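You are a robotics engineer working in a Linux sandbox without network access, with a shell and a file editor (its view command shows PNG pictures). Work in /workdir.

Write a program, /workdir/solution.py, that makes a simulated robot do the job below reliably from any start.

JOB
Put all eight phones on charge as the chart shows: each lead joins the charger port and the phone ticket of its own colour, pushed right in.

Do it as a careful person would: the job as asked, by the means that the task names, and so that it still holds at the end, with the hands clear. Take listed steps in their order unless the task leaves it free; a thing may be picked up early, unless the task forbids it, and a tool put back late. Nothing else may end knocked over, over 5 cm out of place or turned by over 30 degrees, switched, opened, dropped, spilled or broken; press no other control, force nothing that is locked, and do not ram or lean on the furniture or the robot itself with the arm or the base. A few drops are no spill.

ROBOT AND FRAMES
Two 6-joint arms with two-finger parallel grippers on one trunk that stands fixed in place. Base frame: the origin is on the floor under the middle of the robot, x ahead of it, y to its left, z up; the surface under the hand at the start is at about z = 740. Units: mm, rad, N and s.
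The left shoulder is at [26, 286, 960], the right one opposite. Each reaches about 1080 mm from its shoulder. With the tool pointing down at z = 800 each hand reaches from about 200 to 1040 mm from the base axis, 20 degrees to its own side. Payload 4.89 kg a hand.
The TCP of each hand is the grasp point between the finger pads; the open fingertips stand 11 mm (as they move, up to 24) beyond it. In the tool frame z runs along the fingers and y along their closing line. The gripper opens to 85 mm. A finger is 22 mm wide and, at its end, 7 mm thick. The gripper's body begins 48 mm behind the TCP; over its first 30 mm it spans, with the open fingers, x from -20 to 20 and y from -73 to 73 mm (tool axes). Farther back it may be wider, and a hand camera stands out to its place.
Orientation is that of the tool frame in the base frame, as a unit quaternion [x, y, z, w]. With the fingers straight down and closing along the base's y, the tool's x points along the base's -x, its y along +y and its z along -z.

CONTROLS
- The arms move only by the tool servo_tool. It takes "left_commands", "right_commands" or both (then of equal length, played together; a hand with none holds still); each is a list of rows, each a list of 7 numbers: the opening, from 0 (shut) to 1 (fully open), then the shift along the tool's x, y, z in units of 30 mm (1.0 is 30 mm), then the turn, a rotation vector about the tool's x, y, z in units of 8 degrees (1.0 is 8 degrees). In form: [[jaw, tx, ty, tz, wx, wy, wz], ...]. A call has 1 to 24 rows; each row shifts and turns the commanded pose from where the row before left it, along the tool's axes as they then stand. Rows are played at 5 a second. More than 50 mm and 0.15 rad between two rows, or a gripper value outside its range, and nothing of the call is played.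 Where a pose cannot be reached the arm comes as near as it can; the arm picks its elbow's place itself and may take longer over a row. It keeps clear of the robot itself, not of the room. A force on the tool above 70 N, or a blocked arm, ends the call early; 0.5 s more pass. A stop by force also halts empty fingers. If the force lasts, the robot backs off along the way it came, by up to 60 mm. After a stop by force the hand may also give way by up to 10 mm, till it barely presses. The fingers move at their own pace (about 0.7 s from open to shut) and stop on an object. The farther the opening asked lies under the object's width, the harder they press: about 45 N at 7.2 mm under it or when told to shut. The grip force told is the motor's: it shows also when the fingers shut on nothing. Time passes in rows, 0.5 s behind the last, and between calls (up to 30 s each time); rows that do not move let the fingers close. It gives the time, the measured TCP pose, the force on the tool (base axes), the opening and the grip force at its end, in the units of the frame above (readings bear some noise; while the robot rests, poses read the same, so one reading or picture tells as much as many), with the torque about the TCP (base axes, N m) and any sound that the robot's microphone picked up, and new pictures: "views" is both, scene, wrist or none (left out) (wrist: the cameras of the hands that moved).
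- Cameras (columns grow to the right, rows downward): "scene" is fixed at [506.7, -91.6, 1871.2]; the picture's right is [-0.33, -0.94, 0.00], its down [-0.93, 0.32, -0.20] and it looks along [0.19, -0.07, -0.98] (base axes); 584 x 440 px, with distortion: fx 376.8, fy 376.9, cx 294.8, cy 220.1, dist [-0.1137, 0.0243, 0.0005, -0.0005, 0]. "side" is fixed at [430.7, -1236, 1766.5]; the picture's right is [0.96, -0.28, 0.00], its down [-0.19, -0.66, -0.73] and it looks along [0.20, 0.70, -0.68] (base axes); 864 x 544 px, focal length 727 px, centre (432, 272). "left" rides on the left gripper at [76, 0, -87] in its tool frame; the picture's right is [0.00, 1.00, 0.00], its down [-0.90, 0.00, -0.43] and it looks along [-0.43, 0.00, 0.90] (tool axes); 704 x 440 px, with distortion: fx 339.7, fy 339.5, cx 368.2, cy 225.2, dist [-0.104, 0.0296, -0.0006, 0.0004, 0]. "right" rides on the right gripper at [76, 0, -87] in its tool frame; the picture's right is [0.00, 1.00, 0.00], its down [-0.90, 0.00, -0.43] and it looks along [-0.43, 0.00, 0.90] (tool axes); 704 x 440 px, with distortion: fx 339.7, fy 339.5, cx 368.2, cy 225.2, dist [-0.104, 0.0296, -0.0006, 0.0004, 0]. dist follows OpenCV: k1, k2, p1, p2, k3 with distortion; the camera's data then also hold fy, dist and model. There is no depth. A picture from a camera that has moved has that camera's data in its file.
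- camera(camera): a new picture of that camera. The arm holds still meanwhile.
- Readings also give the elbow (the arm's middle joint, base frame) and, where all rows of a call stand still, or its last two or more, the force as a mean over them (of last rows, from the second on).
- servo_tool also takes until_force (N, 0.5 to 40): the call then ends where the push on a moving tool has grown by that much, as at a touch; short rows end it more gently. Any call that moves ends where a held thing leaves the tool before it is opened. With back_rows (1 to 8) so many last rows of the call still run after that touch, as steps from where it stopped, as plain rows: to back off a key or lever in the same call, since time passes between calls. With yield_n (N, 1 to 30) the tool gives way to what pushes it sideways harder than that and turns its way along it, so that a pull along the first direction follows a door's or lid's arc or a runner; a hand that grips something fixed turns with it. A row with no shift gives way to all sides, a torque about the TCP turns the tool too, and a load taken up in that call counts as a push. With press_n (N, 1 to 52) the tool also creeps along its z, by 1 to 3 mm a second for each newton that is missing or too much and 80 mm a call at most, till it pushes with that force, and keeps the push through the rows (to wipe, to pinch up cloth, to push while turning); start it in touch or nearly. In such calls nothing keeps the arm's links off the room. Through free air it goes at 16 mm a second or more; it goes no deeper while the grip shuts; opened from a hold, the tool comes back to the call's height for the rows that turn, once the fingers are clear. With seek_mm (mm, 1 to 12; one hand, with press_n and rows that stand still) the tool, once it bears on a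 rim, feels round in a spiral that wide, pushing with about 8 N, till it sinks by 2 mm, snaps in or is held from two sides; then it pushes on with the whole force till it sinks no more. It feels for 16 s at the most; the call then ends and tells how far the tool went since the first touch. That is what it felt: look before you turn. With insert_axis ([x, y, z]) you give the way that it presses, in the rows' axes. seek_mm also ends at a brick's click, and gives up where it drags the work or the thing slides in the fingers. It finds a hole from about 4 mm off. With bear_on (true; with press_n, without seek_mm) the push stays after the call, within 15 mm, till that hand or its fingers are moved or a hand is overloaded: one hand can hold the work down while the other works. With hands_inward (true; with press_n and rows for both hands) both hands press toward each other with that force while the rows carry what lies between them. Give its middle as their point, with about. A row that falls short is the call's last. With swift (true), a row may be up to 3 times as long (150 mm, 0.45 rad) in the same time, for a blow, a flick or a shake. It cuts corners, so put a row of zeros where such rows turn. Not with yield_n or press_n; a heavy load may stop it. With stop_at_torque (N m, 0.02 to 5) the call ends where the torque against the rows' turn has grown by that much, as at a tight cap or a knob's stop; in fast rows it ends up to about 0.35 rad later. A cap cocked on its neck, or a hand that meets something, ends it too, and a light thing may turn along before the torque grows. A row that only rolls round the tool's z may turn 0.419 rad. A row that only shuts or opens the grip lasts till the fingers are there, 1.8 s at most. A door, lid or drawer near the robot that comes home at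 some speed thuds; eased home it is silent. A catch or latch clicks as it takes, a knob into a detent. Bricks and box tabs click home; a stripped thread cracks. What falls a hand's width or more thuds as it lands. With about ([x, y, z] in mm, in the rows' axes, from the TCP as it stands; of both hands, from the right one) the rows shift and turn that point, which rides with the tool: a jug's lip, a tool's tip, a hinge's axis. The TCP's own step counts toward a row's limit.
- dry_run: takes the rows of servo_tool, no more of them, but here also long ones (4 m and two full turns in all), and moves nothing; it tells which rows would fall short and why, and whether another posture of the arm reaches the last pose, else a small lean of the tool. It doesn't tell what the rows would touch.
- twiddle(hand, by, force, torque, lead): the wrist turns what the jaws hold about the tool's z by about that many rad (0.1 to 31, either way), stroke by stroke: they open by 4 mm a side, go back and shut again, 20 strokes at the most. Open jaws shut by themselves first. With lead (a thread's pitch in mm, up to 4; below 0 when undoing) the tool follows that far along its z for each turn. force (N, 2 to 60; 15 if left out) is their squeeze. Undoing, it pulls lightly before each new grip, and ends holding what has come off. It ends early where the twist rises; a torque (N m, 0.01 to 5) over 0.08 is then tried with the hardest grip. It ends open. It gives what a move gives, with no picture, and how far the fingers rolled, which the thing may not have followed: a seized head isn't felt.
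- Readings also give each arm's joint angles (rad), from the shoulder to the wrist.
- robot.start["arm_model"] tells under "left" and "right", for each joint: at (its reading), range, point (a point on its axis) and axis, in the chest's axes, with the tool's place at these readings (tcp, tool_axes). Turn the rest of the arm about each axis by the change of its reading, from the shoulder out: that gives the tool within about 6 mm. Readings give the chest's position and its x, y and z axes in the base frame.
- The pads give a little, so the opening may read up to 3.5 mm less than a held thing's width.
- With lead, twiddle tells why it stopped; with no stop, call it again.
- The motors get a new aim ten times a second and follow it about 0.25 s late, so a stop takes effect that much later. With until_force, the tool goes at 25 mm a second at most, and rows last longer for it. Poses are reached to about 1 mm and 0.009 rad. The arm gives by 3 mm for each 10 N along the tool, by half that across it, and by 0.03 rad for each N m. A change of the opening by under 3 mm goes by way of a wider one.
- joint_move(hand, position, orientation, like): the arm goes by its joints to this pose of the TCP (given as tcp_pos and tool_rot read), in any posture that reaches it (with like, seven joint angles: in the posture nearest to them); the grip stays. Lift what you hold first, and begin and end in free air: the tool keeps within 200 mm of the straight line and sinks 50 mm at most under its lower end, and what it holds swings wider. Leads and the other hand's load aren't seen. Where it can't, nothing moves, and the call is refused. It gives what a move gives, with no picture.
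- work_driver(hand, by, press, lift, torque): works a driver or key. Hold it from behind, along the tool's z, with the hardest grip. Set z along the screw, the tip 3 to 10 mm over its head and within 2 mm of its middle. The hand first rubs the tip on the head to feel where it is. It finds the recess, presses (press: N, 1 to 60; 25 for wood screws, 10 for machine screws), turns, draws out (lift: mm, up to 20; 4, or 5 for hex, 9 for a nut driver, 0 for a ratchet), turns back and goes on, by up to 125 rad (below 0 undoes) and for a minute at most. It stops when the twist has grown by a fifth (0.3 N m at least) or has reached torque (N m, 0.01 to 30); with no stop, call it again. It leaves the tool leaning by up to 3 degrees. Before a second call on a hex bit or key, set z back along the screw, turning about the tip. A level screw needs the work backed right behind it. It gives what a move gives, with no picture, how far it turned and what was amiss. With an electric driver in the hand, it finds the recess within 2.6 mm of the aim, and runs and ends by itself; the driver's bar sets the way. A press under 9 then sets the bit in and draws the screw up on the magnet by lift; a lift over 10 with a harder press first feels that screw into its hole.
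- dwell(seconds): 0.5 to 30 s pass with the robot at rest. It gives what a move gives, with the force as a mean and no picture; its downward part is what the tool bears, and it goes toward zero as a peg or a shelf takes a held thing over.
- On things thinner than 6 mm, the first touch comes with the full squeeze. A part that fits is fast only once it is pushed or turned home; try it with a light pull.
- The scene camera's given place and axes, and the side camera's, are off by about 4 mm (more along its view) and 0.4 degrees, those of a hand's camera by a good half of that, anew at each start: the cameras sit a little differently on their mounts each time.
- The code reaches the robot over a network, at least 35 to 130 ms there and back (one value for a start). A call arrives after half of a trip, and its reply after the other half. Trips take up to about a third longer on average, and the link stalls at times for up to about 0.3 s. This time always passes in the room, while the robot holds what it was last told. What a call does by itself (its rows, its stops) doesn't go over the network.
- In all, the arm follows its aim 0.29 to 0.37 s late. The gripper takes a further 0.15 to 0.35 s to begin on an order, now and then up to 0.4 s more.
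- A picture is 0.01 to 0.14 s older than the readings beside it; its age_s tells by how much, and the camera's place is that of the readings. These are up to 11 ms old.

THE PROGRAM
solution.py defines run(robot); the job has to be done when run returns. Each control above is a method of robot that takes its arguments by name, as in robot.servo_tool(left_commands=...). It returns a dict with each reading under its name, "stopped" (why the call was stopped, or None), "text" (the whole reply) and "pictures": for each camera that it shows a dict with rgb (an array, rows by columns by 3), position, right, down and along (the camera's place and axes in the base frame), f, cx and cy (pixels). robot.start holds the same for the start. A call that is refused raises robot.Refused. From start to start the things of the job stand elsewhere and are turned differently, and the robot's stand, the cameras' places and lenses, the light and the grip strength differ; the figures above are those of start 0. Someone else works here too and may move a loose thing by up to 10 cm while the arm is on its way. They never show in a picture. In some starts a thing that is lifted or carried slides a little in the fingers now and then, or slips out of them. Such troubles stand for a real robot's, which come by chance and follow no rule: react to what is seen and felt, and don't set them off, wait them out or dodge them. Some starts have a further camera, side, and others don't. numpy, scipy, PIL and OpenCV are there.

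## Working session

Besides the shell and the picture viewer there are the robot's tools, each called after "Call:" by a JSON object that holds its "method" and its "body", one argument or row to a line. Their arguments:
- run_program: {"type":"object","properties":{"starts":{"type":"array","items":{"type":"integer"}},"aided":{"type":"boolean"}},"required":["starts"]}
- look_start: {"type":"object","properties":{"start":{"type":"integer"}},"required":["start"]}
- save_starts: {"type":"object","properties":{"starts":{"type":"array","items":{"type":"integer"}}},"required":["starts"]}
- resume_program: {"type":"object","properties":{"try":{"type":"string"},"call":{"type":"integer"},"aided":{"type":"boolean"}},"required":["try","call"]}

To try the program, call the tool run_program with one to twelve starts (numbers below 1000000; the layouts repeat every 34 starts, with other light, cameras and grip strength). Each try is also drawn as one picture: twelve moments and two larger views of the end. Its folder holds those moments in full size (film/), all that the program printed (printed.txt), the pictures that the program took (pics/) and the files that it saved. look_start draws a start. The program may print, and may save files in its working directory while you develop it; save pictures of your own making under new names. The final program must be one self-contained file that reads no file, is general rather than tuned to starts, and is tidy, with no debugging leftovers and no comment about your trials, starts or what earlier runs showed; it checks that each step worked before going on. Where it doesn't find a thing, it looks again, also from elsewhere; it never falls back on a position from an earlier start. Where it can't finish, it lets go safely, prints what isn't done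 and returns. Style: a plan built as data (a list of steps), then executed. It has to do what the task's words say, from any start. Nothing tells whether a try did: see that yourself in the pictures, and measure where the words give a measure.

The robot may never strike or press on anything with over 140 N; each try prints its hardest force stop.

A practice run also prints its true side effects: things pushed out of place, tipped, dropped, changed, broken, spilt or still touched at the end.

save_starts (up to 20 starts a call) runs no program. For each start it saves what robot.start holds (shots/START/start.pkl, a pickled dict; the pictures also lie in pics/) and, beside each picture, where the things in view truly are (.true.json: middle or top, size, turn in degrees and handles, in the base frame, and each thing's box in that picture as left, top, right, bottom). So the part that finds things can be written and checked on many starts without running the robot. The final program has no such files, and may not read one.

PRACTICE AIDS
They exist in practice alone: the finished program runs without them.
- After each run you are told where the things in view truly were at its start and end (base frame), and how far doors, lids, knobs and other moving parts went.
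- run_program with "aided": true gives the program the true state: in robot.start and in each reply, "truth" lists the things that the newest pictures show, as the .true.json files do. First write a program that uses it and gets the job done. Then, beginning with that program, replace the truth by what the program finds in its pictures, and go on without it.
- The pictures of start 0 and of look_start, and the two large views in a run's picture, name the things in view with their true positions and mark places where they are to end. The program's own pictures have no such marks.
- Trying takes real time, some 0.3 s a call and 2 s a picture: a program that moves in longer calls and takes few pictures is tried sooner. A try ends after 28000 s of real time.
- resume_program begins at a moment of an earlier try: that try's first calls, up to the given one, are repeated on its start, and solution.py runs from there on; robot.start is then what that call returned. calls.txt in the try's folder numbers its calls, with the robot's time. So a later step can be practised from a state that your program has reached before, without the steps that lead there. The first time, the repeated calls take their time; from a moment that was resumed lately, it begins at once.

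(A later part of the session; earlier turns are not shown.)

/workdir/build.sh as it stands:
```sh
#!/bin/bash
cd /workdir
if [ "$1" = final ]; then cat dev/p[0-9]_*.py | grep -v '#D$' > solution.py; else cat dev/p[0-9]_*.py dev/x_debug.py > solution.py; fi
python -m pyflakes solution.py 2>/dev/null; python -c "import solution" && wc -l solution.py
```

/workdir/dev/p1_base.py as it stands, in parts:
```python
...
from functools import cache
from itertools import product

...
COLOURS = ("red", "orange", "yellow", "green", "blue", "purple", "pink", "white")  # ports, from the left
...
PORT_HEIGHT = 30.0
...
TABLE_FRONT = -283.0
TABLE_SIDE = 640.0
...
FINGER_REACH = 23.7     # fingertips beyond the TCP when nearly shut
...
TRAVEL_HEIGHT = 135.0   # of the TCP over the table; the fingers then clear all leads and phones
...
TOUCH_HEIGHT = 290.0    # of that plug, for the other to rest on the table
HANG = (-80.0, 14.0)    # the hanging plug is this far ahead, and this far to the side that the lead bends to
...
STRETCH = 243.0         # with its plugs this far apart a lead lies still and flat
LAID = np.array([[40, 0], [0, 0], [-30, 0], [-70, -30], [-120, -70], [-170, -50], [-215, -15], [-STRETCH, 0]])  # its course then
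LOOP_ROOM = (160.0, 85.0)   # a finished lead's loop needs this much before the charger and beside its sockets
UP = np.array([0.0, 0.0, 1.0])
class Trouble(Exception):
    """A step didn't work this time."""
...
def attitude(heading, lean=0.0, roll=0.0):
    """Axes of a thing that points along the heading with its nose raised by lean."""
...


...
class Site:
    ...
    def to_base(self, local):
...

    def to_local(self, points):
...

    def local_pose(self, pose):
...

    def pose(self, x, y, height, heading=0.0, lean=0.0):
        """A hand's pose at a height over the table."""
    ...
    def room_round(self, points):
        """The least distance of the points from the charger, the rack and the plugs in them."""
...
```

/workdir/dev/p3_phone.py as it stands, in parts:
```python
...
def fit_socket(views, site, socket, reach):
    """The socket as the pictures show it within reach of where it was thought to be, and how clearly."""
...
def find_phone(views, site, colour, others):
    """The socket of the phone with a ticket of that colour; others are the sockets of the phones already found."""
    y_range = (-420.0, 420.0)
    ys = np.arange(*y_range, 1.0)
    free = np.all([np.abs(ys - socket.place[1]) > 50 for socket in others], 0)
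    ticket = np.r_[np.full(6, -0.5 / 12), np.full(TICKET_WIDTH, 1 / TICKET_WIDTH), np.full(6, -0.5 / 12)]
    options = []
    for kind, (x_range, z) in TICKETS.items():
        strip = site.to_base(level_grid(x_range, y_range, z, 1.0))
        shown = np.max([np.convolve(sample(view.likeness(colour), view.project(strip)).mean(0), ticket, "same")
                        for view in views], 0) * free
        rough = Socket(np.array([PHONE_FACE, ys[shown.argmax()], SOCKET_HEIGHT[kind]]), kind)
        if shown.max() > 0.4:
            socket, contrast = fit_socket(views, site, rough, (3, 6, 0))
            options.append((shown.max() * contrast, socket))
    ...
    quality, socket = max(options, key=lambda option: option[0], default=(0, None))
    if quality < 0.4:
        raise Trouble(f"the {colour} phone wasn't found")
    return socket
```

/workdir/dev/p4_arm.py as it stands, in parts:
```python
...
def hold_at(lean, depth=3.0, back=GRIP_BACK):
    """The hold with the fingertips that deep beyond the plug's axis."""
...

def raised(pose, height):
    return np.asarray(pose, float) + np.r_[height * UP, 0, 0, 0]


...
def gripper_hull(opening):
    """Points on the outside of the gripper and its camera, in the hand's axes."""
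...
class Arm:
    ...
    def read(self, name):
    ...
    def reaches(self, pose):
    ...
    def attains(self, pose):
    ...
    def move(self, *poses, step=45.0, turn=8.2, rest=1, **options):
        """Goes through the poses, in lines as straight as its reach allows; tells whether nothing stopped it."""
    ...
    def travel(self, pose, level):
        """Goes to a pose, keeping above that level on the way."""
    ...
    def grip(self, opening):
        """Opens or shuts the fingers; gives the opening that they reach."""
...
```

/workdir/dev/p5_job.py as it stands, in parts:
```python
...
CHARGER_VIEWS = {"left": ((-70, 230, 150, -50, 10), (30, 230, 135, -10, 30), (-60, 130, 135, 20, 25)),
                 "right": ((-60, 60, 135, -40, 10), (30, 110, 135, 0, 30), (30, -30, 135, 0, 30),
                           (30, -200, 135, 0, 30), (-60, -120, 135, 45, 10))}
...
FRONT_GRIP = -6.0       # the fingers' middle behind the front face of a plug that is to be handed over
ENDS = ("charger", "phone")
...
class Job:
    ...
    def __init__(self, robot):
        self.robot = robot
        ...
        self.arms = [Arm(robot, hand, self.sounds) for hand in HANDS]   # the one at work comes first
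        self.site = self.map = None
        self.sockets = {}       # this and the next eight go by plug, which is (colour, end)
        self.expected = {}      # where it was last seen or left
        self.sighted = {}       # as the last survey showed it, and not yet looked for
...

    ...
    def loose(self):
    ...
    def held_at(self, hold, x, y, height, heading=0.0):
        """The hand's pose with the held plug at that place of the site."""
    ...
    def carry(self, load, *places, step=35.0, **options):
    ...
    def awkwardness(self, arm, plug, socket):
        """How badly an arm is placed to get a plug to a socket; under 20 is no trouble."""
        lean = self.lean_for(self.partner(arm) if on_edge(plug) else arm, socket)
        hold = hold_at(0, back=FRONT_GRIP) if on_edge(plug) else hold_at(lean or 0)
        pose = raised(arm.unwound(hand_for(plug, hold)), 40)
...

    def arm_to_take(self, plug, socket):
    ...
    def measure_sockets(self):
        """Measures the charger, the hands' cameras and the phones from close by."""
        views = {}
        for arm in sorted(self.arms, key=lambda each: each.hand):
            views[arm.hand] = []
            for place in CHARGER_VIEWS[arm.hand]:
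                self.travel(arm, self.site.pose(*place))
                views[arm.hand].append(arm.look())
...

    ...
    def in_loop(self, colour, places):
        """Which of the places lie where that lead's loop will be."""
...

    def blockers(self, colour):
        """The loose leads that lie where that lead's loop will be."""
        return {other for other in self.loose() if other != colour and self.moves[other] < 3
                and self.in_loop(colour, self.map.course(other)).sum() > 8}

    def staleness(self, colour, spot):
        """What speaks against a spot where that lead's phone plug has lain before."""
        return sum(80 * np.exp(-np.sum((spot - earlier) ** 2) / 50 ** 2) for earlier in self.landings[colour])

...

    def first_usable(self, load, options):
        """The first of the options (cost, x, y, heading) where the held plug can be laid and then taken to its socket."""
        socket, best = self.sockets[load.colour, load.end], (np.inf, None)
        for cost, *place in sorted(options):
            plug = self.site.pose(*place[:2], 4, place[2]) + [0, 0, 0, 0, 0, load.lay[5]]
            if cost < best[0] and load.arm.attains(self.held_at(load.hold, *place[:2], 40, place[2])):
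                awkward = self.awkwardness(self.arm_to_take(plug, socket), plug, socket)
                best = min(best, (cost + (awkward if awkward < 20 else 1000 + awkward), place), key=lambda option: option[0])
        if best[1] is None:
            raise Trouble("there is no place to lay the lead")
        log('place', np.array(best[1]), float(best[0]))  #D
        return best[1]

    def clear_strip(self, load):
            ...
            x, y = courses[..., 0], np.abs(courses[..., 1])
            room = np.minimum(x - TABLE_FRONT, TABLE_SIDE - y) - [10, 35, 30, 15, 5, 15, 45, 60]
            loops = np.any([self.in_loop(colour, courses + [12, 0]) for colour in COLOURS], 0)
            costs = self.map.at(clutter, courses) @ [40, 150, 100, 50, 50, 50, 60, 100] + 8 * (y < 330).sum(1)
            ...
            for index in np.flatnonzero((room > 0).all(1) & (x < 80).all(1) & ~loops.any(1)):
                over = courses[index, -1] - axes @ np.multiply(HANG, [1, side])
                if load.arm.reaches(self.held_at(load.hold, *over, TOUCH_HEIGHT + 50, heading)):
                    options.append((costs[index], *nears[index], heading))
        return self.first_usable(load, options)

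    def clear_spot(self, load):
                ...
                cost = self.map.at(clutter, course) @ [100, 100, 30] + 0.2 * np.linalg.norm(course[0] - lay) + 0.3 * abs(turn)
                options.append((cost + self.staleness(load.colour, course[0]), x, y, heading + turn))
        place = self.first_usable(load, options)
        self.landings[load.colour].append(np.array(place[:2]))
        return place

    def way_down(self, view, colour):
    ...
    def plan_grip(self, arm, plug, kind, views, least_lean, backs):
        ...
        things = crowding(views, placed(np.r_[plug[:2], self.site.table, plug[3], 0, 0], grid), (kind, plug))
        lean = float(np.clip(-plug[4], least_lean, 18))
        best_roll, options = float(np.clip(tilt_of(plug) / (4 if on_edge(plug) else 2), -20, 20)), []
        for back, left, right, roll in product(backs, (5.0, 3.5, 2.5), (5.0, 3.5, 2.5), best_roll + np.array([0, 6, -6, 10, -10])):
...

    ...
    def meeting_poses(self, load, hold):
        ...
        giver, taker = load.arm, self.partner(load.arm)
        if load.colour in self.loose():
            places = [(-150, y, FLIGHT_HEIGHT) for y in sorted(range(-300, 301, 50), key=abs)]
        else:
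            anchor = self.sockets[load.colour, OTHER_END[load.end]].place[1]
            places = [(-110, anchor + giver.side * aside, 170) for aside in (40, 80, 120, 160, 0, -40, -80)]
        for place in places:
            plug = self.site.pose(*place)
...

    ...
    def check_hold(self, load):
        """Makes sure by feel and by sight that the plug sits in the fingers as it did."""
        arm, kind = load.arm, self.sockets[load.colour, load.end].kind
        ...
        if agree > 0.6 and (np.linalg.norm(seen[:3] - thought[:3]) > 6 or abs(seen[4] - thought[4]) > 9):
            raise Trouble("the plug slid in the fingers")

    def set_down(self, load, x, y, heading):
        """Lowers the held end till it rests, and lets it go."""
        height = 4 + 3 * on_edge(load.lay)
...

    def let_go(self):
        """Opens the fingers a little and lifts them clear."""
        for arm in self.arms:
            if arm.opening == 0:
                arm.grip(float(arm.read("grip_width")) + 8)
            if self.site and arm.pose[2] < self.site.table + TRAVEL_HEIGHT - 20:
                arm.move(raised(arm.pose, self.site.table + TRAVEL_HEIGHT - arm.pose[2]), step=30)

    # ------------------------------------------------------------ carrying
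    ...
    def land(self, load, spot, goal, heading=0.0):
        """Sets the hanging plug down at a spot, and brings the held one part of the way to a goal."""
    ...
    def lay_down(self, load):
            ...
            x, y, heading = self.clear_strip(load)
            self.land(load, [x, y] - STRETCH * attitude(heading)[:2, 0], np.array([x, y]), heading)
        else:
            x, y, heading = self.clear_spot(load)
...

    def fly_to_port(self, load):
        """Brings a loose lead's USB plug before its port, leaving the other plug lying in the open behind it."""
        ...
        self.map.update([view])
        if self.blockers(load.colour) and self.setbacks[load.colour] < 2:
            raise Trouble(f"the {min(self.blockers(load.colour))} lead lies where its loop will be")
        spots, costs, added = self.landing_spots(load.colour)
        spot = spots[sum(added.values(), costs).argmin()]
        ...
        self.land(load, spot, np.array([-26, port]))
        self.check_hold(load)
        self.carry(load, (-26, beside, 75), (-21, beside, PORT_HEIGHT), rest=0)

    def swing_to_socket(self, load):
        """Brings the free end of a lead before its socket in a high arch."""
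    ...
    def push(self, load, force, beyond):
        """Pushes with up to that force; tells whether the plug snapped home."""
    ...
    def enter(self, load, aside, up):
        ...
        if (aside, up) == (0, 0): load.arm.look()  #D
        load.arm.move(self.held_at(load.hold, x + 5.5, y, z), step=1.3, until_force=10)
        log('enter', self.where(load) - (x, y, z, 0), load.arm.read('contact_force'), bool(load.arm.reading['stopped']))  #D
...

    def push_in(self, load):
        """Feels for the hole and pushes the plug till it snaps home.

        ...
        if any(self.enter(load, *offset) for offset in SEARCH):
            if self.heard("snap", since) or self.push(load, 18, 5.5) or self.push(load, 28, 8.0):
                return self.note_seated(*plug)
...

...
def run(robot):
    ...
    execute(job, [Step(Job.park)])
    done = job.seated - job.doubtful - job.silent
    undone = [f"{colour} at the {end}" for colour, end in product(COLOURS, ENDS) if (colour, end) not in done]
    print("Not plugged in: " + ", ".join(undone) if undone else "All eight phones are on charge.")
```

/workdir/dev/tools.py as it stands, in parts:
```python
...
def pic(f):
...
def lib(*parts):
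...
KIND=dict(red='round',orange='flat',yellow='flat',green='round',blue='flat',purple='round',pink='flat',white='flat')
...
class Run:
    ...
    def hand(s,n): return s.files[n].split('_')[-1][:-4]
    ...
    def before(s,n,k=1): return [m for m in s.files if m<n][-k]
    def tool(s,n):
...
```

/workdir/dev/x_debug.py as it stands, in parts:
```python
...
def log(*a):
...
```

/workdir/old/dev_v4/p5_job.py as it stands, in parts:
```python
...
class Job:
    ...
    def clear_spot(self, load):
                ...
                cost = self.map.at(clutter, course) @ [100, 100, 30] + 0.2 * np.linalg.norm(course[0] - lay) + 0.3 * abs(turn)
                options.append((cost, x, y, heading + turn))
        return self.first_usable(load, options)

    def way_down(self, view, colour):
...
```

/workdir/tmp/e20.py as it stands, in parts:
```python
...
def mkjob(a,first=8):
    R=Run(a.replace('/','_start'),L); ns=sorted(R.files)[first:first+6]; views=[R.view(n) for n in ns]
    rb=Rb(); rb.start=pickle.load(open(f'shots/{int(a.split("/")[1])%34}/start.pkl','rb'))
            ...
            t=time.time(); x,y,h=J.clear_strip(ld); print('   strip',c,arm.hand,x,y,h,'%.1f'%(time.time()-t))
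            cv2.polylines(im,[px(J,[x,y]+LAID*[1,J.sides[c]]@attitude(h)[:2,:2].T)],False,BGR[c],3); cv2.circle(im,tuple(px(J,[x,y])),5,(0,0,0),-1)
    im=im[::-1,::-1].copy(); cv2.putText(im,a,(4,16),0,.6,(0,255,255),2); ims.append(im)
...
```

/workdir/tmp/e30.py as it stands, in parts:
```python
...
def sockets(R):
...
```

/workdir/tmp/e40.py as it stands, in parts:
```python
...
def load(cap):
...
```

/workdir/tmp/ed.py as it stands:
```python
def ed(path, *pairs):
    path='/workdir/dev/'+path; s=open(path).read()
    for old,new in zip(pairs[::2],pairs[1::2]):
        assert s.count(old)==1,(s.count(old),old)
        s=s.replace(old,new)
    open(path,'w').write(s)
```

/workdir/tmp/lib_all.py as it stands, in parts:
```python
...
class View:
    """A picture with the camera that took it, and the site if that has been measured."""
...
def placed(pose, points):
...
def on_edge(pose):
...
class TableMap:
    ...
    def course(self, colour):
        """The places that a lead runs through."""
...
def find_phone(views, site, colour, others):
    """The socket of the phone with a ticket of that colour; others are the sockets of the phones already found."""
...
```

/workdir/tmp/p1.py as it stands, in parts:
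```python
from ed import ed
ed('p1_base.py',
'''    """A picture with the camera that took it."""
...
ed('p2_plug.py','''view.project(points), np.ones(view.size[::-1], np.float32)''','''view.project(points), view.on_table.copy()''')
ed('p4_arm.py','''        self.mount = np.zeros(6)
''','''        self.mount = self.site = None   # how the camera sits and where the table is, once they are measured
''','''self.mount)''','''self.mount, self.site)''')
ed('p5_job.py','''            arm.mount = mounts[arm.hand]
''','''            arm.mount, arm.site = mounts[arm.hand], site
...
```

View /workdir/tmp/a.png

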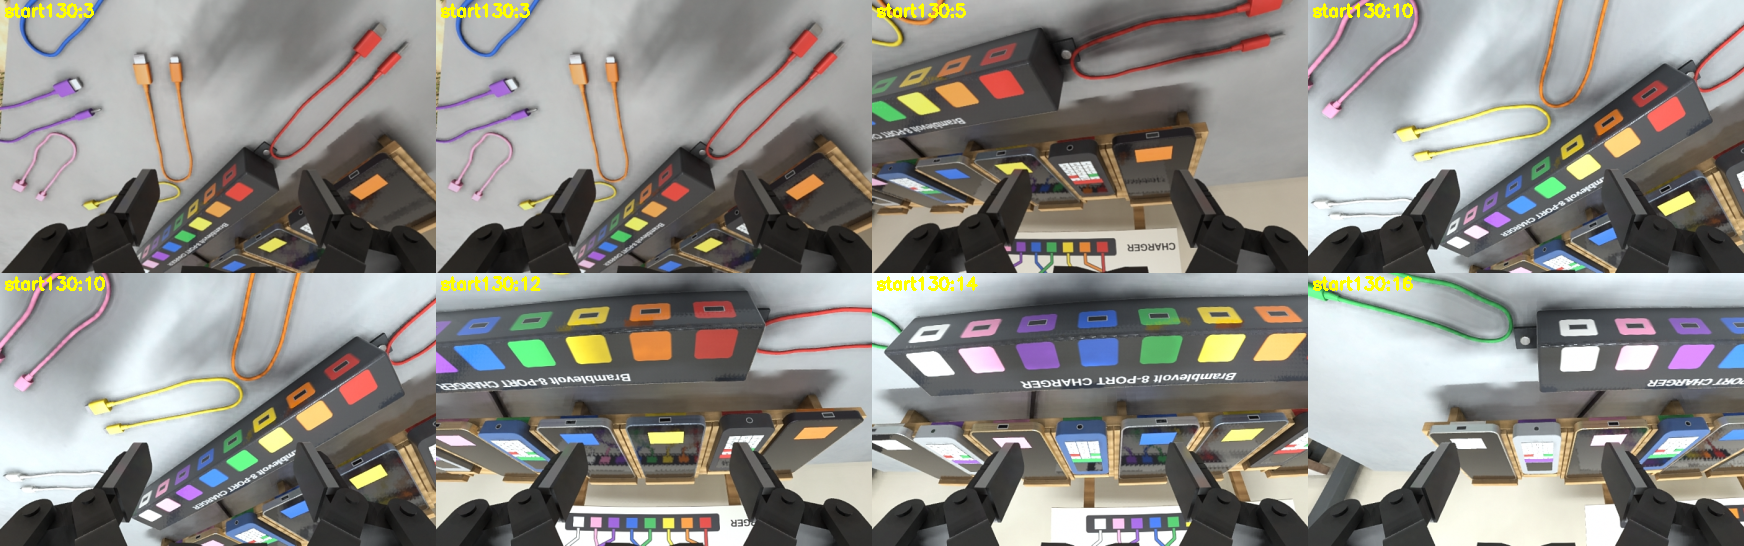

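```bash
cd /workdir && cat > tmp/p2.py <<'EOF'
from ed import ed
ed('p3_phone.py','''        if shown.max() > 0.4:
            socket, contrast = fit_socket(views, site, rough, (3, 6, 0))''','''        if shown.max() > 0.25:
            socket, contrast = fit_socket(views, site, rough, (3, 14, 0))''',
'''    if quality < 0.4:''','''    if quality < 0.35:''')
ed('p1_base.py',
'''LAID = np.array([[40, 0], [0, 0], [-30, 0], [-70, -30], [-120, -70], [-170, -50], [-215, -15], [-STRETCH, 0]])  # its course then
''','''SPRING = 30.0           # the plug that was held then turns this far to the side that the lead bends to
LAID = np.array([[40, 10], [0, 0], [-30, -20], [-70, -75], [-115, -130], [-160, -80], [-200, -15], [-230, 15]])  # its course
''')
ed('p4_arm.py','''def raised(pose, height):''','''def lean_against(plug, least):
    """How far the hand leans against a plug: it stays upright over one whose nose is down."""
    return float(np.clip(-plug[4], least, 18))


def raised(pose, height):''')
ed('p5_job.py',
'''hold_at(0, back=FRONT_GRIP) if on_edge(plug) else hold_at(lean or 0)''',
'''hold_at(lean_against(plug, 0), back=FRONT_GRIP) if on_edge(plug) else hold_at(lean_against(plug, lean or 0))''',
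'''        lean = float(np.clip(-plug[4], least_lean, 18))
''','''        lean = lean_against(plug, least_lean)
''',
# views vary
'''        self.site = self.map = None
''','''        self.site = self.map = None
        self.shifts = cycle((0, 35, -35))   # sideways, for each new look at the sockets
''',
'''        views = {}
        for arm in sorted(self.arms, key=lambda each: each.hand):
            views[arm.hand] = []
            for place in CHARGER_VIEWS[arm.hand]:
                self.travel(arm, self.site.pose(*place))''','''        views, shift = {}, next(self.shifts)
        for arm in sorted(self.arms, key=lambda each: each.hand):
            views[arm.hand] = []
            for x, y, *rest in CHARGER_VIEWS[arm.hand]:
                self.travel(arm, self.site.pose(x, y + shift, *rest))''',
# blockers
'''    def blockers(self, colour):
        """The loose leads that lie where that lead's loop will be."""
        return {other for other in self.loose() if other != colour and self.moves[other] < 3
                and self.in_loop(colour, self.map.course(other)).sum() > 8}

    def staleness(self, colour, spot):
        """What speaks against a spot where that lead's phone plug has lain before."""
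''','''    def blockers(self, colour, least=32):
        """The loose leads of which at least so many square mm lie where that lead's loop will be."""
        return {other for other in self.loose() if other != colour and self.moves[other] < 3
                and self.in_loop(colour, self.map.course(other)).sum() * self.map.CELL ** 2 > least}

    def staleness(self, colour, spot):
        """What speaks against a spot where a plug of that lead has been laid before."""
''',
'''        if self.blockers(load.colour) and self.setbacks[load.colour] < 2:
            raise Trouble(f"the {min(self.blockers(load.colour))} lead lies where its loop will be")
''','''        blockers = self.blockers(load.colour, least=450)
        if blockers and self.setbacks[load.colour] < 2:
            raise Trouble(f"the {min(blockers)} lead lies where its loop will be")
''',
# places
'''    def first_usable(self, load, options):
        """The first of the options (cost, x, y, heading) where the held plug can be laid and then taken to its socket."""
        socket, best = self.sockets[load.colour, load.end], (np.inf, None)
        for cost, *place in sorted(options):
            plug = self.site.pose(*place[:2], 4, place[2]) + [0, 0, 0, 0, 0, load.lay[5]]
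            if cost < best[0] and load.arm.attains(self.held_at(load.hold, *place[:2], 40, place[2])):
                awkward = self.awkwardness(self.arm_to_take(plug, socket), plug, socket)
                best = min(best, (cost + (awkward if awkward < 20 else 1000 + awkward), place), key=lambda option: option[0])
        if best[1] is None:
            raise Trouble("there is no place to lay the lead")
        log('place', np.array(best[1]), float(best[0]))  #D
        return best[1]
''','''    def best_place(self, load, options):
        """The best of the options (cost, x, y, heading) where the held plug can be laid and then taken to its socket.

        Without any, it is the place where the plug lay.
        """
        socket, best = self.sockets[load.colour, load.end], (np.inf, self.site.local_pose(load.lay)[[0, 1, 3]])
        for cost, x, y, heading in sorted(options):
            cost += self.staleness(load.colour, np.array([x, y]))
            if cost < best[0] and load.arm.attains(self.held_at(load.hold, x, y, 40, heading)):
                plugs = [self.site.pose(x, y, 4, heading + turn) + [0, 0, 0, 0, 0, load.lay[5]] for turn in (-20, 20)]
                awkward = max(self.awkwardness(self.arm_to_take(plug, socket), plug, socket) for plug in plugs)
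                best = min(best, (cost + (awkward if awkward < 20 else 1000 + awkward), (x, y, heading)), key=lambda option: option[0])
        log('place', np.array(best[1]), float(best[0]))  #D
        self.landings[load.colour].append(np.array(best[1][:2]))
        return best[1]
''',
'''            room = np.minimum(x - TABLE_FRONT, TABLE_SIDE - y) - [10, 35, 30, 15, 5, 15, 45, 60]
''','''            room = np.minimum(x - TABLE_FRONT, TABLE_SIDE - y) - [10, 45, 35, 10, -10, 10, 45, 55]
''',
'''                over = courses[index, -1] - axes @ np.multiply(HANG, [1, side])
                if load.arm.reaches(self.held_at(load.hold, *over, TOUCH_HEIGHT + 50, heading)):
                    options.append((costs[index], *nears[index], heading))
        return self.first_usable(load, options)
''','''                over = nears[index] - axes @ [STRETCH + HANG[0], side * HANG[1]]
                if load.arm.attains(self.held_at(load.hold, *over, TOUCH_HEIGHT + 50, heading)):
                    options.append((costs[index], *nears[index], heading + SPRING * side))
        return self.best_place(load, options)
''',
'''                options.append((cost + self.staleness(load.colour, course[0]), x, y, heading + turn))
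        place = self.first_usable(load, options)
        self.landings[load.colour].append(np.array(place[:2]))
        return place
''','''                options.append((cost, x, y, heading + turn))
        return self.best_place(load, options)
''',
'''            self.land(load, [x, y] - STRETCH * attitude(heading)[:2, 0], np.array([x, y]), heading)
''','''            way = heading - SPRING * self.sides.get(load.colour, 1.0)
            self.land(load, [x, y] - STRETCH * attitude(way)[:2, 0], np.array([x, y]), way)
''',
# hold
'''        """Makes sure by feel and by sight that the plug sits in the fingers as it did."""''',
'''        """Makes sure by feel and by sight that the plug sits in the fingers as it did, or a little farther back."""''',
'''            raise Trouble("the plug slid in the fingers")
''','''            raise Trouble("the plug slid in the fingers")
        ahead = np.clip((seen - thought)[:3] @ attitude(*thought[3:])[:, 0], -3, 0) if agree > 0.4 else 0
        return load._replace(hold=load.hold._replace(offset=load.hold.offset + ahead * attitude(0, -load.hold.lean)[:, 0]))
''',
'''        self.check_hold(load)
        self.carry(load, (-26, beside, 75), (-21, beside, PORT_HEIGHT), rest=0)
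''','''        load = self.check_hold(load)
        self.carry(load, (-26, beside, 75), (-21, beside, PORT_HEIGHT), rest=0)
        return load
''',
'''        self.check_hold(load)
        self.carry(load, (x - 12, y, z + 12), rest=0)
''','''        load = self.check_hold(load)
        self.carry(load, (x - 12, y, z + 12), rest=0)
        return load
''',
'''            if load.colour in self.loose():
                self.fly_to_port(load)
            else:
                self.swing_to_socket(load)
            self.push_in(load)
''','''            self.push_in(self.fly_to_port(load) if load.colour in self.loose() else self.swing_to_socket(load))
''',
'''self.held_at(load.hold, x + 5.5, y, z), step=1.3''','''self.held_at(load.hold, x + 7.0, y, z), step=1.3''',
''' or self.push(load, 18, 5.5) or self.push(load, 28, 8.0):''',''' or self.push(load, 20, 6.0):''',
# letting go
'''    def let_go(self):
        """Opens the fingers a little and lifts them clear."""
        for arm in self.arms:
            if arm.opening == 0:
                arm.grip(float(arm.read("grip_width")) + 8)
            if self.site and arm.pose[2] < self.site.table + TRAVEL_HEIGHT - 20:
                arm.move(raised(arm.pose, self.site.table + TRAVEL_HEIGHT - arm.pose[2]), step=30)
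''','''    def release(self, arm):
        """Opens the fingers a little. Over the table they then rise and open wide, lest the plug wedge between them."""
        width = float(arm.read("grip_width"))
        if width > 1 and arm.pose[2] > self.site.table + 90:
            x, y, _ = self.site.to_local(arm.pose[:3])
            spot = np.r_[self.site.to_base([np.clip(x, -170, -110), y, 0])[:2], arm.pose[2:4], 0, 0]
            arm.move(spot, raised(spot, self.site.table + FINGER_REACH + 6 - spot[2]), step=20, until_force=8)
        arm.grip(width + 8)
        wide = raised(arm.pose, 12)
        if arm.pose[2] < self.site.table + FINGER_REACH + 15 and self.site.room_round(placed(wide, gripper_hull(46))) > 3:
            arm.move(wide, rest=0)
            arm.grip(46)

    def let_go(self):
        """Frees the hands and lifts them clear."""
        for arm in self.arms:
            if arm.opening == 0:
                self.release(arm)
            if self.site and arm.pose[2] < self.site.table + TRAVEL_HEIGHT - 20:
                arm.move(raised(arm.pose, self.site.table + TRAVEL_HEIGHT - arm.pose[2]), step=30)
''',
'''    done = job.seated - job.doubtful - job.silent
    undone = [f"{colour} at the {end}" for colour, end in product(COLOURS, ENDS) if (colour, end) not in done]
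    print("Not plugged in: " + ", ".join(undone) if undone else "All eight phones are on charge.")
''','''    undone = {"Not plugged in": set(product(COLOURS, ENDS)) - job.seated, "Not surely right in": job.doubtful | job.silent}
    lines = [f"{what}: " + ", ".join(f"{colour} at the {end}" for colour, end in sorted(plugs))
             for what, plugs in undone.items() if plugs]
    print("\\n".join(lines) or "All eight phones are on charge.")
''')
ed('p1_base.py','from itertools import product','from itertools import cycle, product')
EOF
cd tmp && python p2.py && cd .. && ./build.sh && grep -n "arm.opening\|\.grip(" dev/p5_job.py | cut -c1-150
```

```text
1839 solution.py
230:            arm.opening = SHAPES[socket.kind].width + 10
433:        arm.opening = opening
439:        width = arm.grip(shut_to)
452:        return resting_poses(self.site, kind, plug)[0], arm.grip(0)
468:                arm.grip(opening)
521:        if not (arrived and abs(taker.grip(0) - width) < 1.5):
531:        arm.grip(float(arm.read("grip_width")) + 10)
563:        arm.grip(width + 8)
567:            arm.grip(46)
572:            if arm.opening == 0:
732:        arm.opening = 1.0
737:        arm.grip(SHAPES["usb"].width + 12)
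```

```bash
cd /workdir && sed -i 's|cv2.polylines(im,\[px(J,\[x,y\]+LAID\*\[1,J.sides\[c\]\]@attitude(h)|cv2.polylines(im,[px(J,[x,y]+LAID*[1,J.sides[c]]@attitude(h-SPRING*J.sides[c])|' tmp/e20.py && sed -i "s|R=Run(a.replace('/','_start'),L); ns=sorted(R.files)\[first:first+6\]|R=Run(a.replace('/','_start'),L); n0=[int(l.split()[0]) for l in R.lines if ' survey ' in l][0]; ns=[m for m in sorted(R.files) if m<=n0][-6:]|" tmp/e20.py && python tmp/e20.py 023/115 023/130 023/131 023/113 023/114 023/116 020/69 020/91 | grep -v -E "blockers|sighted"
```

```text
023/115 orange* purple* pink* red yellow green blue white 9.1 1.4
   strip orange left -135.0 570.0 45.0 7.9
   strip purple right 5.0 -510.0 -15.0 1.5
   strip pink right -215.0 -570.0 -135.0 1.8
023/130 orange* red yellow green white pink blue purple 12.6 2.1
   strip orange right -235.0 -370.0 90.0 2.2
023/131 blue* pink* red orange yellow green white purple 10.5 1.2
   strip blue right -115.0 -390.0 105.0 2.7
   strip pink right 25.0 -530.0 -15.0 3.5
023/113 orange* yellow green pink white purple blue red 8.0 1.0
   strip orange left -75.0 590.0 45.0 6.0
023/114 orange* red yellow green white pink blue purple 16.1 1.3
   strip orange left 45.0 590.0 30.0 6.8
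023/116 purple* orange* red yellow pink green blue white 9.0 2.1
   strip purple right -115.0 370.0 30.0 2.7
   strip orange right -235.0 -570.0 -150.0 2.6
020/69 orange* purple* yellow pink green white blue red 13.2 1.6
   strip orange left -95.0 570.0 150.0 7.1
   strip purple right -175.0 -390.0 90.0 2.5
020/91 purple* orange* yellow green pink white blue red 13.6 1.8
   strip purple right -235.0 -390.0 90.0 2.4
   strip orange right -235.0 -390.0 90.0 2.5
```

View /workdir/tmp/a.png

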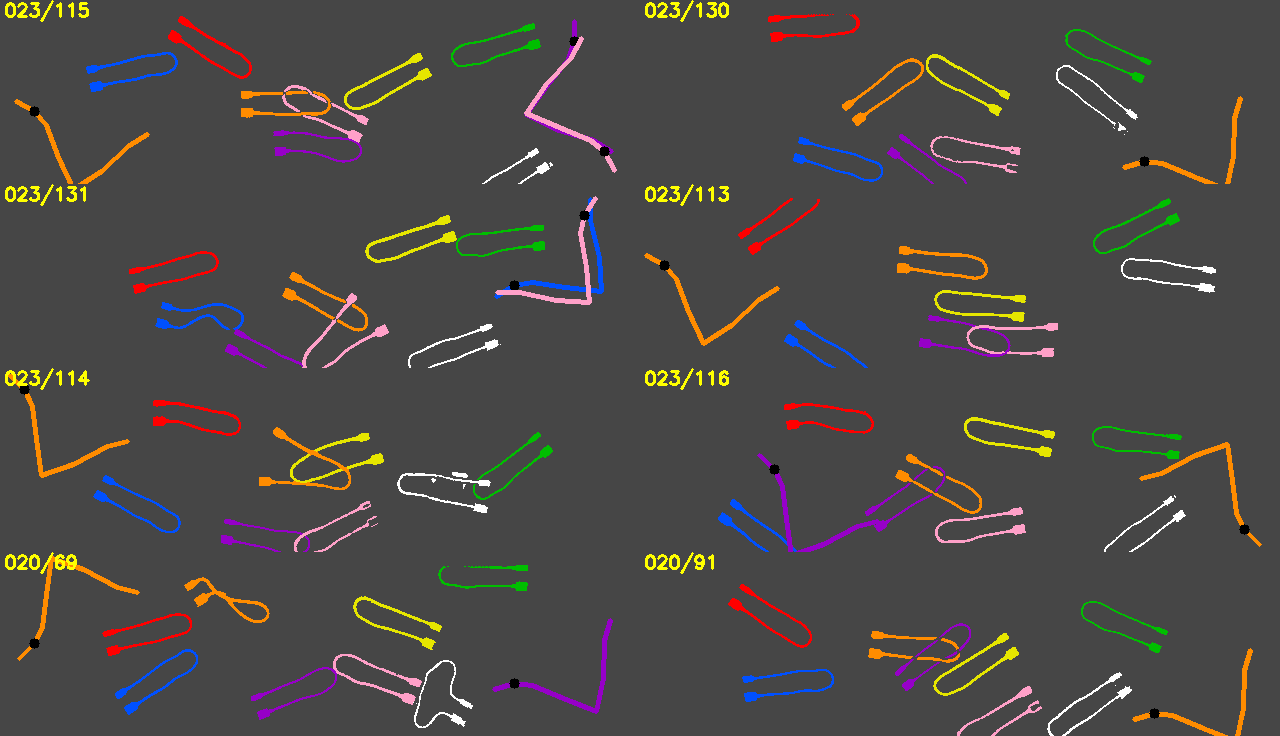

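```bash
cd /workdir && cat > tmp/e41.py <<'EOF'
import sys,time; sys.path.insert(0,'/workdir/dev')
from tools import *
L=lib(); PY=dict(orange=269,red=194,yellow=119,blue=31,green=-44,pink=-119,purple=-194,white=-269)
for d in sorted(glob.glob('runs/020_*')+glob.glob('runs/023_*'))[int(sys.argv[1])::2]:
    R=Run(d,L); vs=[L.View(dict(pic(R.files[n]),position=L.placed(R.tool(n),L.CAMERA_AT)),R.mounts[R.hand(n)]) for n in sorted(R.files)[:8]]
    P={}; out=[]; t=time.time(); Q=[]
    L.log=lambda *a: Q.append(sorted([o[0] for o in a[2]]+[0,0])[::-1][:2])
    for c in L.COLOURS:
        try: P[c]=L.find_phone(vs,R.site,c,P.values()); e=P[c].place[:2]-[80,PY[c]]; out+=[f'{c} {e}']*bool(np.abs(e).max()>.7 or P[c].kind!=KIND[c])
        except L.Trouble as e: out.append(str(e))
    Q=np.array(Q); print(d[5:],out,'minq',Q[:,0].min(),'rival',(Q[:,1]/Q[:,0]).max().round(2),'%.0fs'%(time.time()-t))
EOF
(python tmp/e41.py 0 > tmp/o0.txt & python tmp/e41.py 1 > tmp/o1.txt; wait); cat tmp/o0.txt tmp/o1.txt
```

```text
020_start101 [] minq 1.6 rival 0.19 2s
020_start72 [] minq 1.33 rival 0.15 2s
020_start75 [] minq 1.01 rival 0.4 2s
020_start78 [] minq 1.67 rival 0.28 2s
020_start87 [] minq 0.73 rival 0.24 2s
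020_start90 [] minq 1.34 rival 0.16 2s
023_start113 [] minq 1.03 rival 0.24 2s
023_start115 [] minq 1.54 rival 0.17 2s
023_start119 [] minq 1.32 rival 0.2 2s
023_start128 [] minq 1.52 rival 0.18 2s
023_start131 [] minq 1.34 rival 0.17 2s
023_start73 ['orange [0.2 0.9]'] minq 1.26 rival 0.21 2s
020_start69 [] minq 1.59 rival 0.17 2s
020_start73 [] minq 1.12 rival 0.16 2s
020_start76 [] minq 1.27 rival 0.22 2s
020_start86 ['orange [0.7 0.5]'] minq 1.53 rival 0.19 2s
020_start88 [] minq 1.14 rival 0.3 2s
020_start91 [] minq 0.72 rival 0.33 2s
023_start114 [] minq 0.73 rival 0.27 2s
023_start116 [] minq 0.94 rival 0.31 2s
023_start126 [] minq 1.53 rival 0.24 2s
023_start130 [] minq 0.84 rival 0.26 2s
023_start134 [] minq 0.56 rival 0.42 2s
023_start78 [] minq 1.75 rival 0.24 2s
```

```bash
cd /workdir && mkdir -p old/dev_v7 && cp dev/p*.py old/dev_v7/ && ./build.sh
```

```text
1839 solution.py
```

Call:
{"method": "run_program", "body": {
  "starts": [149,164,165,139,152,146,141,147,148,150,137,159]
}}

```text
start 149: the program ran to its end; ended at 2828 s after 1535 calls; force stops 5, the hardest at 81 N; side effects: none; picture: runs/024_start149/film.png
truly, at the start (base frame, mm): orange lead middle [657.0, -180.0, 744.0]; orange usb plug middle [638.0, -81.0, 744.0], turned -2.0 degrees; orange phone plug middle [674.0, -81.0, 743.0], turned 3.0 degrees; red lead middle [755.0, -31.0, 742.0]; red usb plug middle [791.0, 64.0, 744.0], turned -32.0 degrees; red phone plug middle [823.0, 47.0, 744.0], turned -32.0 degrees; yellow lead middle [688.0, -349.0, 742.0]; yellow usb plug middle [718.0, -445.0, 744.0], turned -152.0 degrees; yellow phone plug middle [750.0, -429.0, 743.0], turned -152.0 degrees; blue lead middle [728.0, 127.0, 742.0];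 blue usb plug middle [689.0, 221.0, 744.0], turned 12.0 degrees; blue phone plug middle [724.0, 228.0, 743.0], turned 12.0 degrees; green lead middle [764.0, -563.0, 742.0]; green usb plug middle [775.0, -664.0, 744.0], turned -164.0 degrees; green phone plug middle [811.0, -656.0, 744.0], turned -164.0 degrees; pink lead middle [648.0, -224.0, 744.0]
truly, at the end (base frame, mm): orange lead middle [662.0, -68.0, 749.0]; orange usb plug middle [768.0, -117.0, 770.0], turned -91.0 degrees; orange phone plug middle [692.0, 34.0, 747.0], turned -64.0 degrees; red lead middle [670.0, -98.0, 752.0]; red usb plug middle [768.0, -73.0, 770.0], turned -90.0 degrees; red phone plug middle [684.0, -31.0, 750.0], turned -74.0 degrees; yellow lead middle [625.0, 274.0, 744.0]; yellow usb plug middle [628.0, 133.0, 745.0], turned 8.0 degrees; yellow phone plug middle [507.0, 352.0, 743.0], turned -113.0 degrees; blue lead middle [646.0, -201.0, 746.0]; blue usb plug middle [768.0, -252.0, 770.0], turned -91.0 degrees; blue phone plug middle [661.0, -212.0, 746.0], turned -78.0 degrees; green lead middle [648.0, -231.0, 748.0]; green usb plug middle [768.0, -207.0, 770.0], turned -90.0 degrees; green phone plug middle [655.0, -285.0, 748.0], turned -100.0 degrees; pink lead middle [649.0, -308.0, 749.0]
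loop will be
plug_in yellow charger: the right hand didn't arrive
plug_in white charger: the right hand didn't arrive
plug_in white charger: the right hand didn't arrive
plug_in purple charger: the right hand was stopped in row 6 (right hand): the force on the tool passed its limit at 81 N (the readings are from after the stop); th
plug_in purple charger: the right hand was stopped in row 6 (right hand): the force on the tool passed its limit at 74 N (the readings are from after the stop); th
plug_in yellow charger: the right hand didn't arrive
plug_in yellow charger: the right hand didn't arrive
plug_in yellow charger: the right hand didn't arrive
plug_in yellow charger: the fingers shut to 17.4 mm
plug_in purple charger: the right hand was stopped in row 7 (right hand): the force on the tool passed its limit at 71 N (the readings are from after the stop); th
plug_in white charger: the right hand didn't arrive
plug_in white charger: the right hand didn't arrive
plug_in white charger: the right hand didn't arrive
plug_in white charger: the right hand didn't arrive
plug_in purple charger: the right hand didn't arrive
plug_in purple charger: the right hand didn't arrive
press_home blue phone: the plug has left its socket
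press_home green charger: the right hand was stopped in row 6 (right hand): the force on the tool passed its limit at 70 N (the readings are from after the stop); th
press_home green charger: the right hand was stopped in row 6 (right hand): the force on the tool passed its limit at 70 N (the readings are from after the stop); th
press_home green phone: the plug has left its socket
press_home orange phone: the plug has left its socket
press_home pink charger: the right hand didn't arrive
press_home pink charger: the right hand didn't arrive
press_home pink phone: the plug has left its socket
press_home red phone: the plug has left its socket
plug_in red phone: the plug didn't click
press_home red phone: the plug has left its socket
plug_in red phone: the plug didn't click
press_home red phone: the plug has left its socket
plug_in red phone: the plug didn't click
press_home red phone: the plug has left its socket
Not plugged in: blue at the phone, green at the phone, orange at the phone, pink at the phone, purple at the charger, purple at the phone, red at the phone, white at the charger, white at the phone, yellow at the charger, yellow at the phone
Not surely right in: green at the charger, pink at the charger
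troubles 33 real 5605 cpu 555

start 164: the program ran to its end; ended at 3155 s after 1725 calls; force stops 1, the hardest at 70 N; side effects: cb phone green tipped; cb phone purple tipped; picture: runs/024_start164/film.png
truly, at the start (base frame, mm): orange lead middle [797.0, -144.0, 742.0]; orange usb plug middle [723.0, -75.0, 744.0], turned 37.0 degrees; orange phone plug middle [752.0, -54.0, 743.0], turned 37.0 degrees; red lead middle [915.0, -7.0, 743.0]; red usb plug middle [890.0, 90.0, 744.0], turned 7.0 degrees; red phone plug middle [925.0, 97.0, 744.0], turned 7.0 degrees; yellow lead middle [807.0, -279.0, 742.0]; yellow usb plug middle [742.0, -357.0, 744.0], turned 150.0 degrees; yellow phone plug middle [774.0, -374.0, 743.0], turned 150.0 degrees; blue lead middle [638.0, -55.0, 742.0]; blue usb plug middle [649.0, 45.0, 744.0], turned -16.0 degrees; blue phone plug middle [683.0, 35.0, 743.0], turned -16.0 degrees; green lead middle [864.0, -559.0, 742.0]; green usb plug middle [807.0, -643.0, 744.0], turned 156.0 degrees; green phone plug middle [838.0, -660.0, 744.0], turned 156.0 degrees; pink lead middle [662.0, -294.0, 742.0]
truly, at the end (base frame, mm): orange lead middle [649.0, -218.0, 743.0]; orange usb plug middle [740.0, -168.0, 744.0], turned 125.0 degrees; orange phone plug middle [722.0, -162.0, 743.0], turned 109.0 degrees; red lead middle [755.0, -136.0, 754.0]; red usb plug middle [868.0, -123.0, 770.0], turned -88.0 degrees; red phone plug middle [780.0, -81.0, 748.0], turned 92.0 degrees; yellow lead middle [754.0, -184.0, 752.0]; yellow usb plug middle [868.0, -213.0, 770.0], turned -90.0 degrees; yellow phone plug middle [819.0, -105.0, 745.0], turned -79.0 degrees; blue lead middle [811.0, -243.0, 790.0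]; blue usb plug middle [868.0, -303.0, 771.0], turned -90.0 degrees; blue phone plug middle [923.0, -249.0, 811.0], turned -94.0 degrees; green lead middle [781.0, -193.0, 782.0]; green usb plug middle [868.0, -257.0, 770.0], turned -90.0 degrees; green phone plug middle [706.0, -144.0, 777.0], turned -176.0 degrees; pink lead middle [745.0, -367.0, 748.0]
plug_in pink charger: the blue lead lies where its loop will be
plug_in blue charger: the right hand didn't arrive
plug_in orange charger: the right hand didn't arrive
plug_in orange charger: the fingers shut to 17.2 mm
plug_in blue charger: the right hand didn't arrive
plug_in orange charger: the right hand didn't arrive
plug_in orange charger: the right hand didn't arrive
plug_in orange charger: the right hand didn't arrive
plug_in orange charger: the fingers shut to 17.1 mm
press_home green phone: the plug has left its socket
press_home pink charger: the right hand didn't arrive
press_home pink charger: the right hand didn't arrive
press_home pink phone: the plug has left its socket
press_home purple phone: the plug has left its socket
press_home red phone: the plug has left its socket
press_home white charger: the right hand was stopped in row 6 (right hand): the force on the tool passed its limit at 70 N (the readings are from after the stop); th
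press_home white charger: the right hand didn't arrive
press_home white phone: the plug has left its socket
press_home yellow phone: the plug has left its socket
plug_in red phone: the plug didn't click
press_home red phone: the plug has left its socket
plug_in red phone: the plug didn't click
press_home red phone: the plug didn't click
press_home red phone: the plug has left its socket
plug_in red phone: the plug didn't click
press_home red phone: the plug has left its socket
plug_in yellow phone: something is in the fingers' way
land_again yellow: the right hand didn't arrive
plug_in yellow phone: something is in the fingers' way
land_again yellow: the right hand didn't arrive
plug_in yellow phone: something is in the fingers' way
land_again yellow: the right hand didn't arrive
plug_in yellow phone: something is in the fingers' way
plug_in green phone: other leads crowd the plug
plug_in green phone: the right hand didn't arrive
press_home pink charger: the right hand didn't arrive
press_home blue phone: something is in the fingers' way
press_home blue phone: something is in the fingers' way
Not plugged in: green at the phone, orange at the charger, orange at the phone, pink at the phone, purple at the phone, red at the phone, white at the phone, yellow at the phone
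Not surely right in: blue at the phone, pink at the charger, purple at the charger, white at the charger
troubles 38 real 5982 cpu 481

start 165: the program ran to its end; ended at 2634 s after 1449 calls; force stops 2, the hardest at 70 N; side effects: none; picture: runs/024_start165/film.png
truly, at the start (base frame, mm): orange lead middle [667.0, -161.0, 742.0]; orange usb plug middle [695.0, -65.0, 744.0], turned -26.0 degrees; orange phone plug middle [728.0, -79.0, 743.0], turned -27.0 degrees; red lead middle [746.0, 142.0, 742.0]; red usb plug middle [705.0, 235.0, 744.0], turned 13.0 degrees; red phone plug middle [739.0, 246.0, 744.0], turned 13.0 degrees; yellow lead middle [794.0, -296.0, 742.0]; yellow usb plug middle [808.0, -396.0, 744.0], turned -162.0 degrees; yellow phone plug middle [843.0, -385.0, 743.0], turned -162.0 degrees; blue lead middle [649.0, 91.0, 742.0]; blue usb plug middle [636.0, 190.0, 744.0], turned -16.0 degrees; blue phone plug middle [671.0, 180.0, 743.0], turned -16.0 degrees; green lead middle [797.0, -474.0, 742.0]; green usb plug middle [789.0, -574.0, 744.0], turned -177.0 degrees; green phone plug middle [825.0, -574.0, 744.0], turned -177.0 degrees; pink lead middle [590.0, -154.0, 744.0]
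truly, at the end (base frame, mm): orange lead middle [725.0, 28.0, 759.0]; orange usb plug middle [818.0, -18.0, 770.0], turned -90.0 degrees; orange phone plug middle [774.0, 122.0, 757.0], turned -57.0 degrees; red lead middle [727.0, 16.0, 757.0]; red usb plug middle [818.0, 27.0, 770.0], turned -91.0 degrees; red phone plug middle [752.0, 84.0, 750.0], turned -80.0 degrees; yellow lead middle [685.0, -63.0, 748.0]; yellow usb plug middle [818.0, -62.0, 770.0], turned -90.0 degrees; yellow phone plug middle [709.0, -3.0, 746.0], turned -101.0 degrees; blue lead middle [823.0, -179.0, 787.0]; blue usb plug middle [818.0, -152.0, 770.0], turned -90.0 degrees; blue phone plug middle [899.0, -99.0, 810.0], turned -90.0 degrees; green lead middle [703.0, -147.0, 746.0]; green usb plug middle [818.0, -108.0, 769.0], turned -89.0 degrees; green phone plug middle [720.0, -151.0, 750.0], turned -33.0 degrees; pink lead middle [705.0, -256.0, 745.0]
plug_in orange charger: the white lead lies where its loop will be
plug_in blue charger: the right hand didn't arrive
plug_in white charger: the right hand didn't arrive
press_home green phone: the plug has left its socket
press_home orange charger: the right hand didn't arrive
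press_home orange charger: the right hand was stopped in row 6 (right hand): the force on the tool passed its limit at 70 N (the readings are from after the stop); th
press_home orange phone: the plug has left its socket
press_home pink phone: the plug has left its socket
press_home purple phone: the plug has left its socket
press_home red phone: the plug has left its socket
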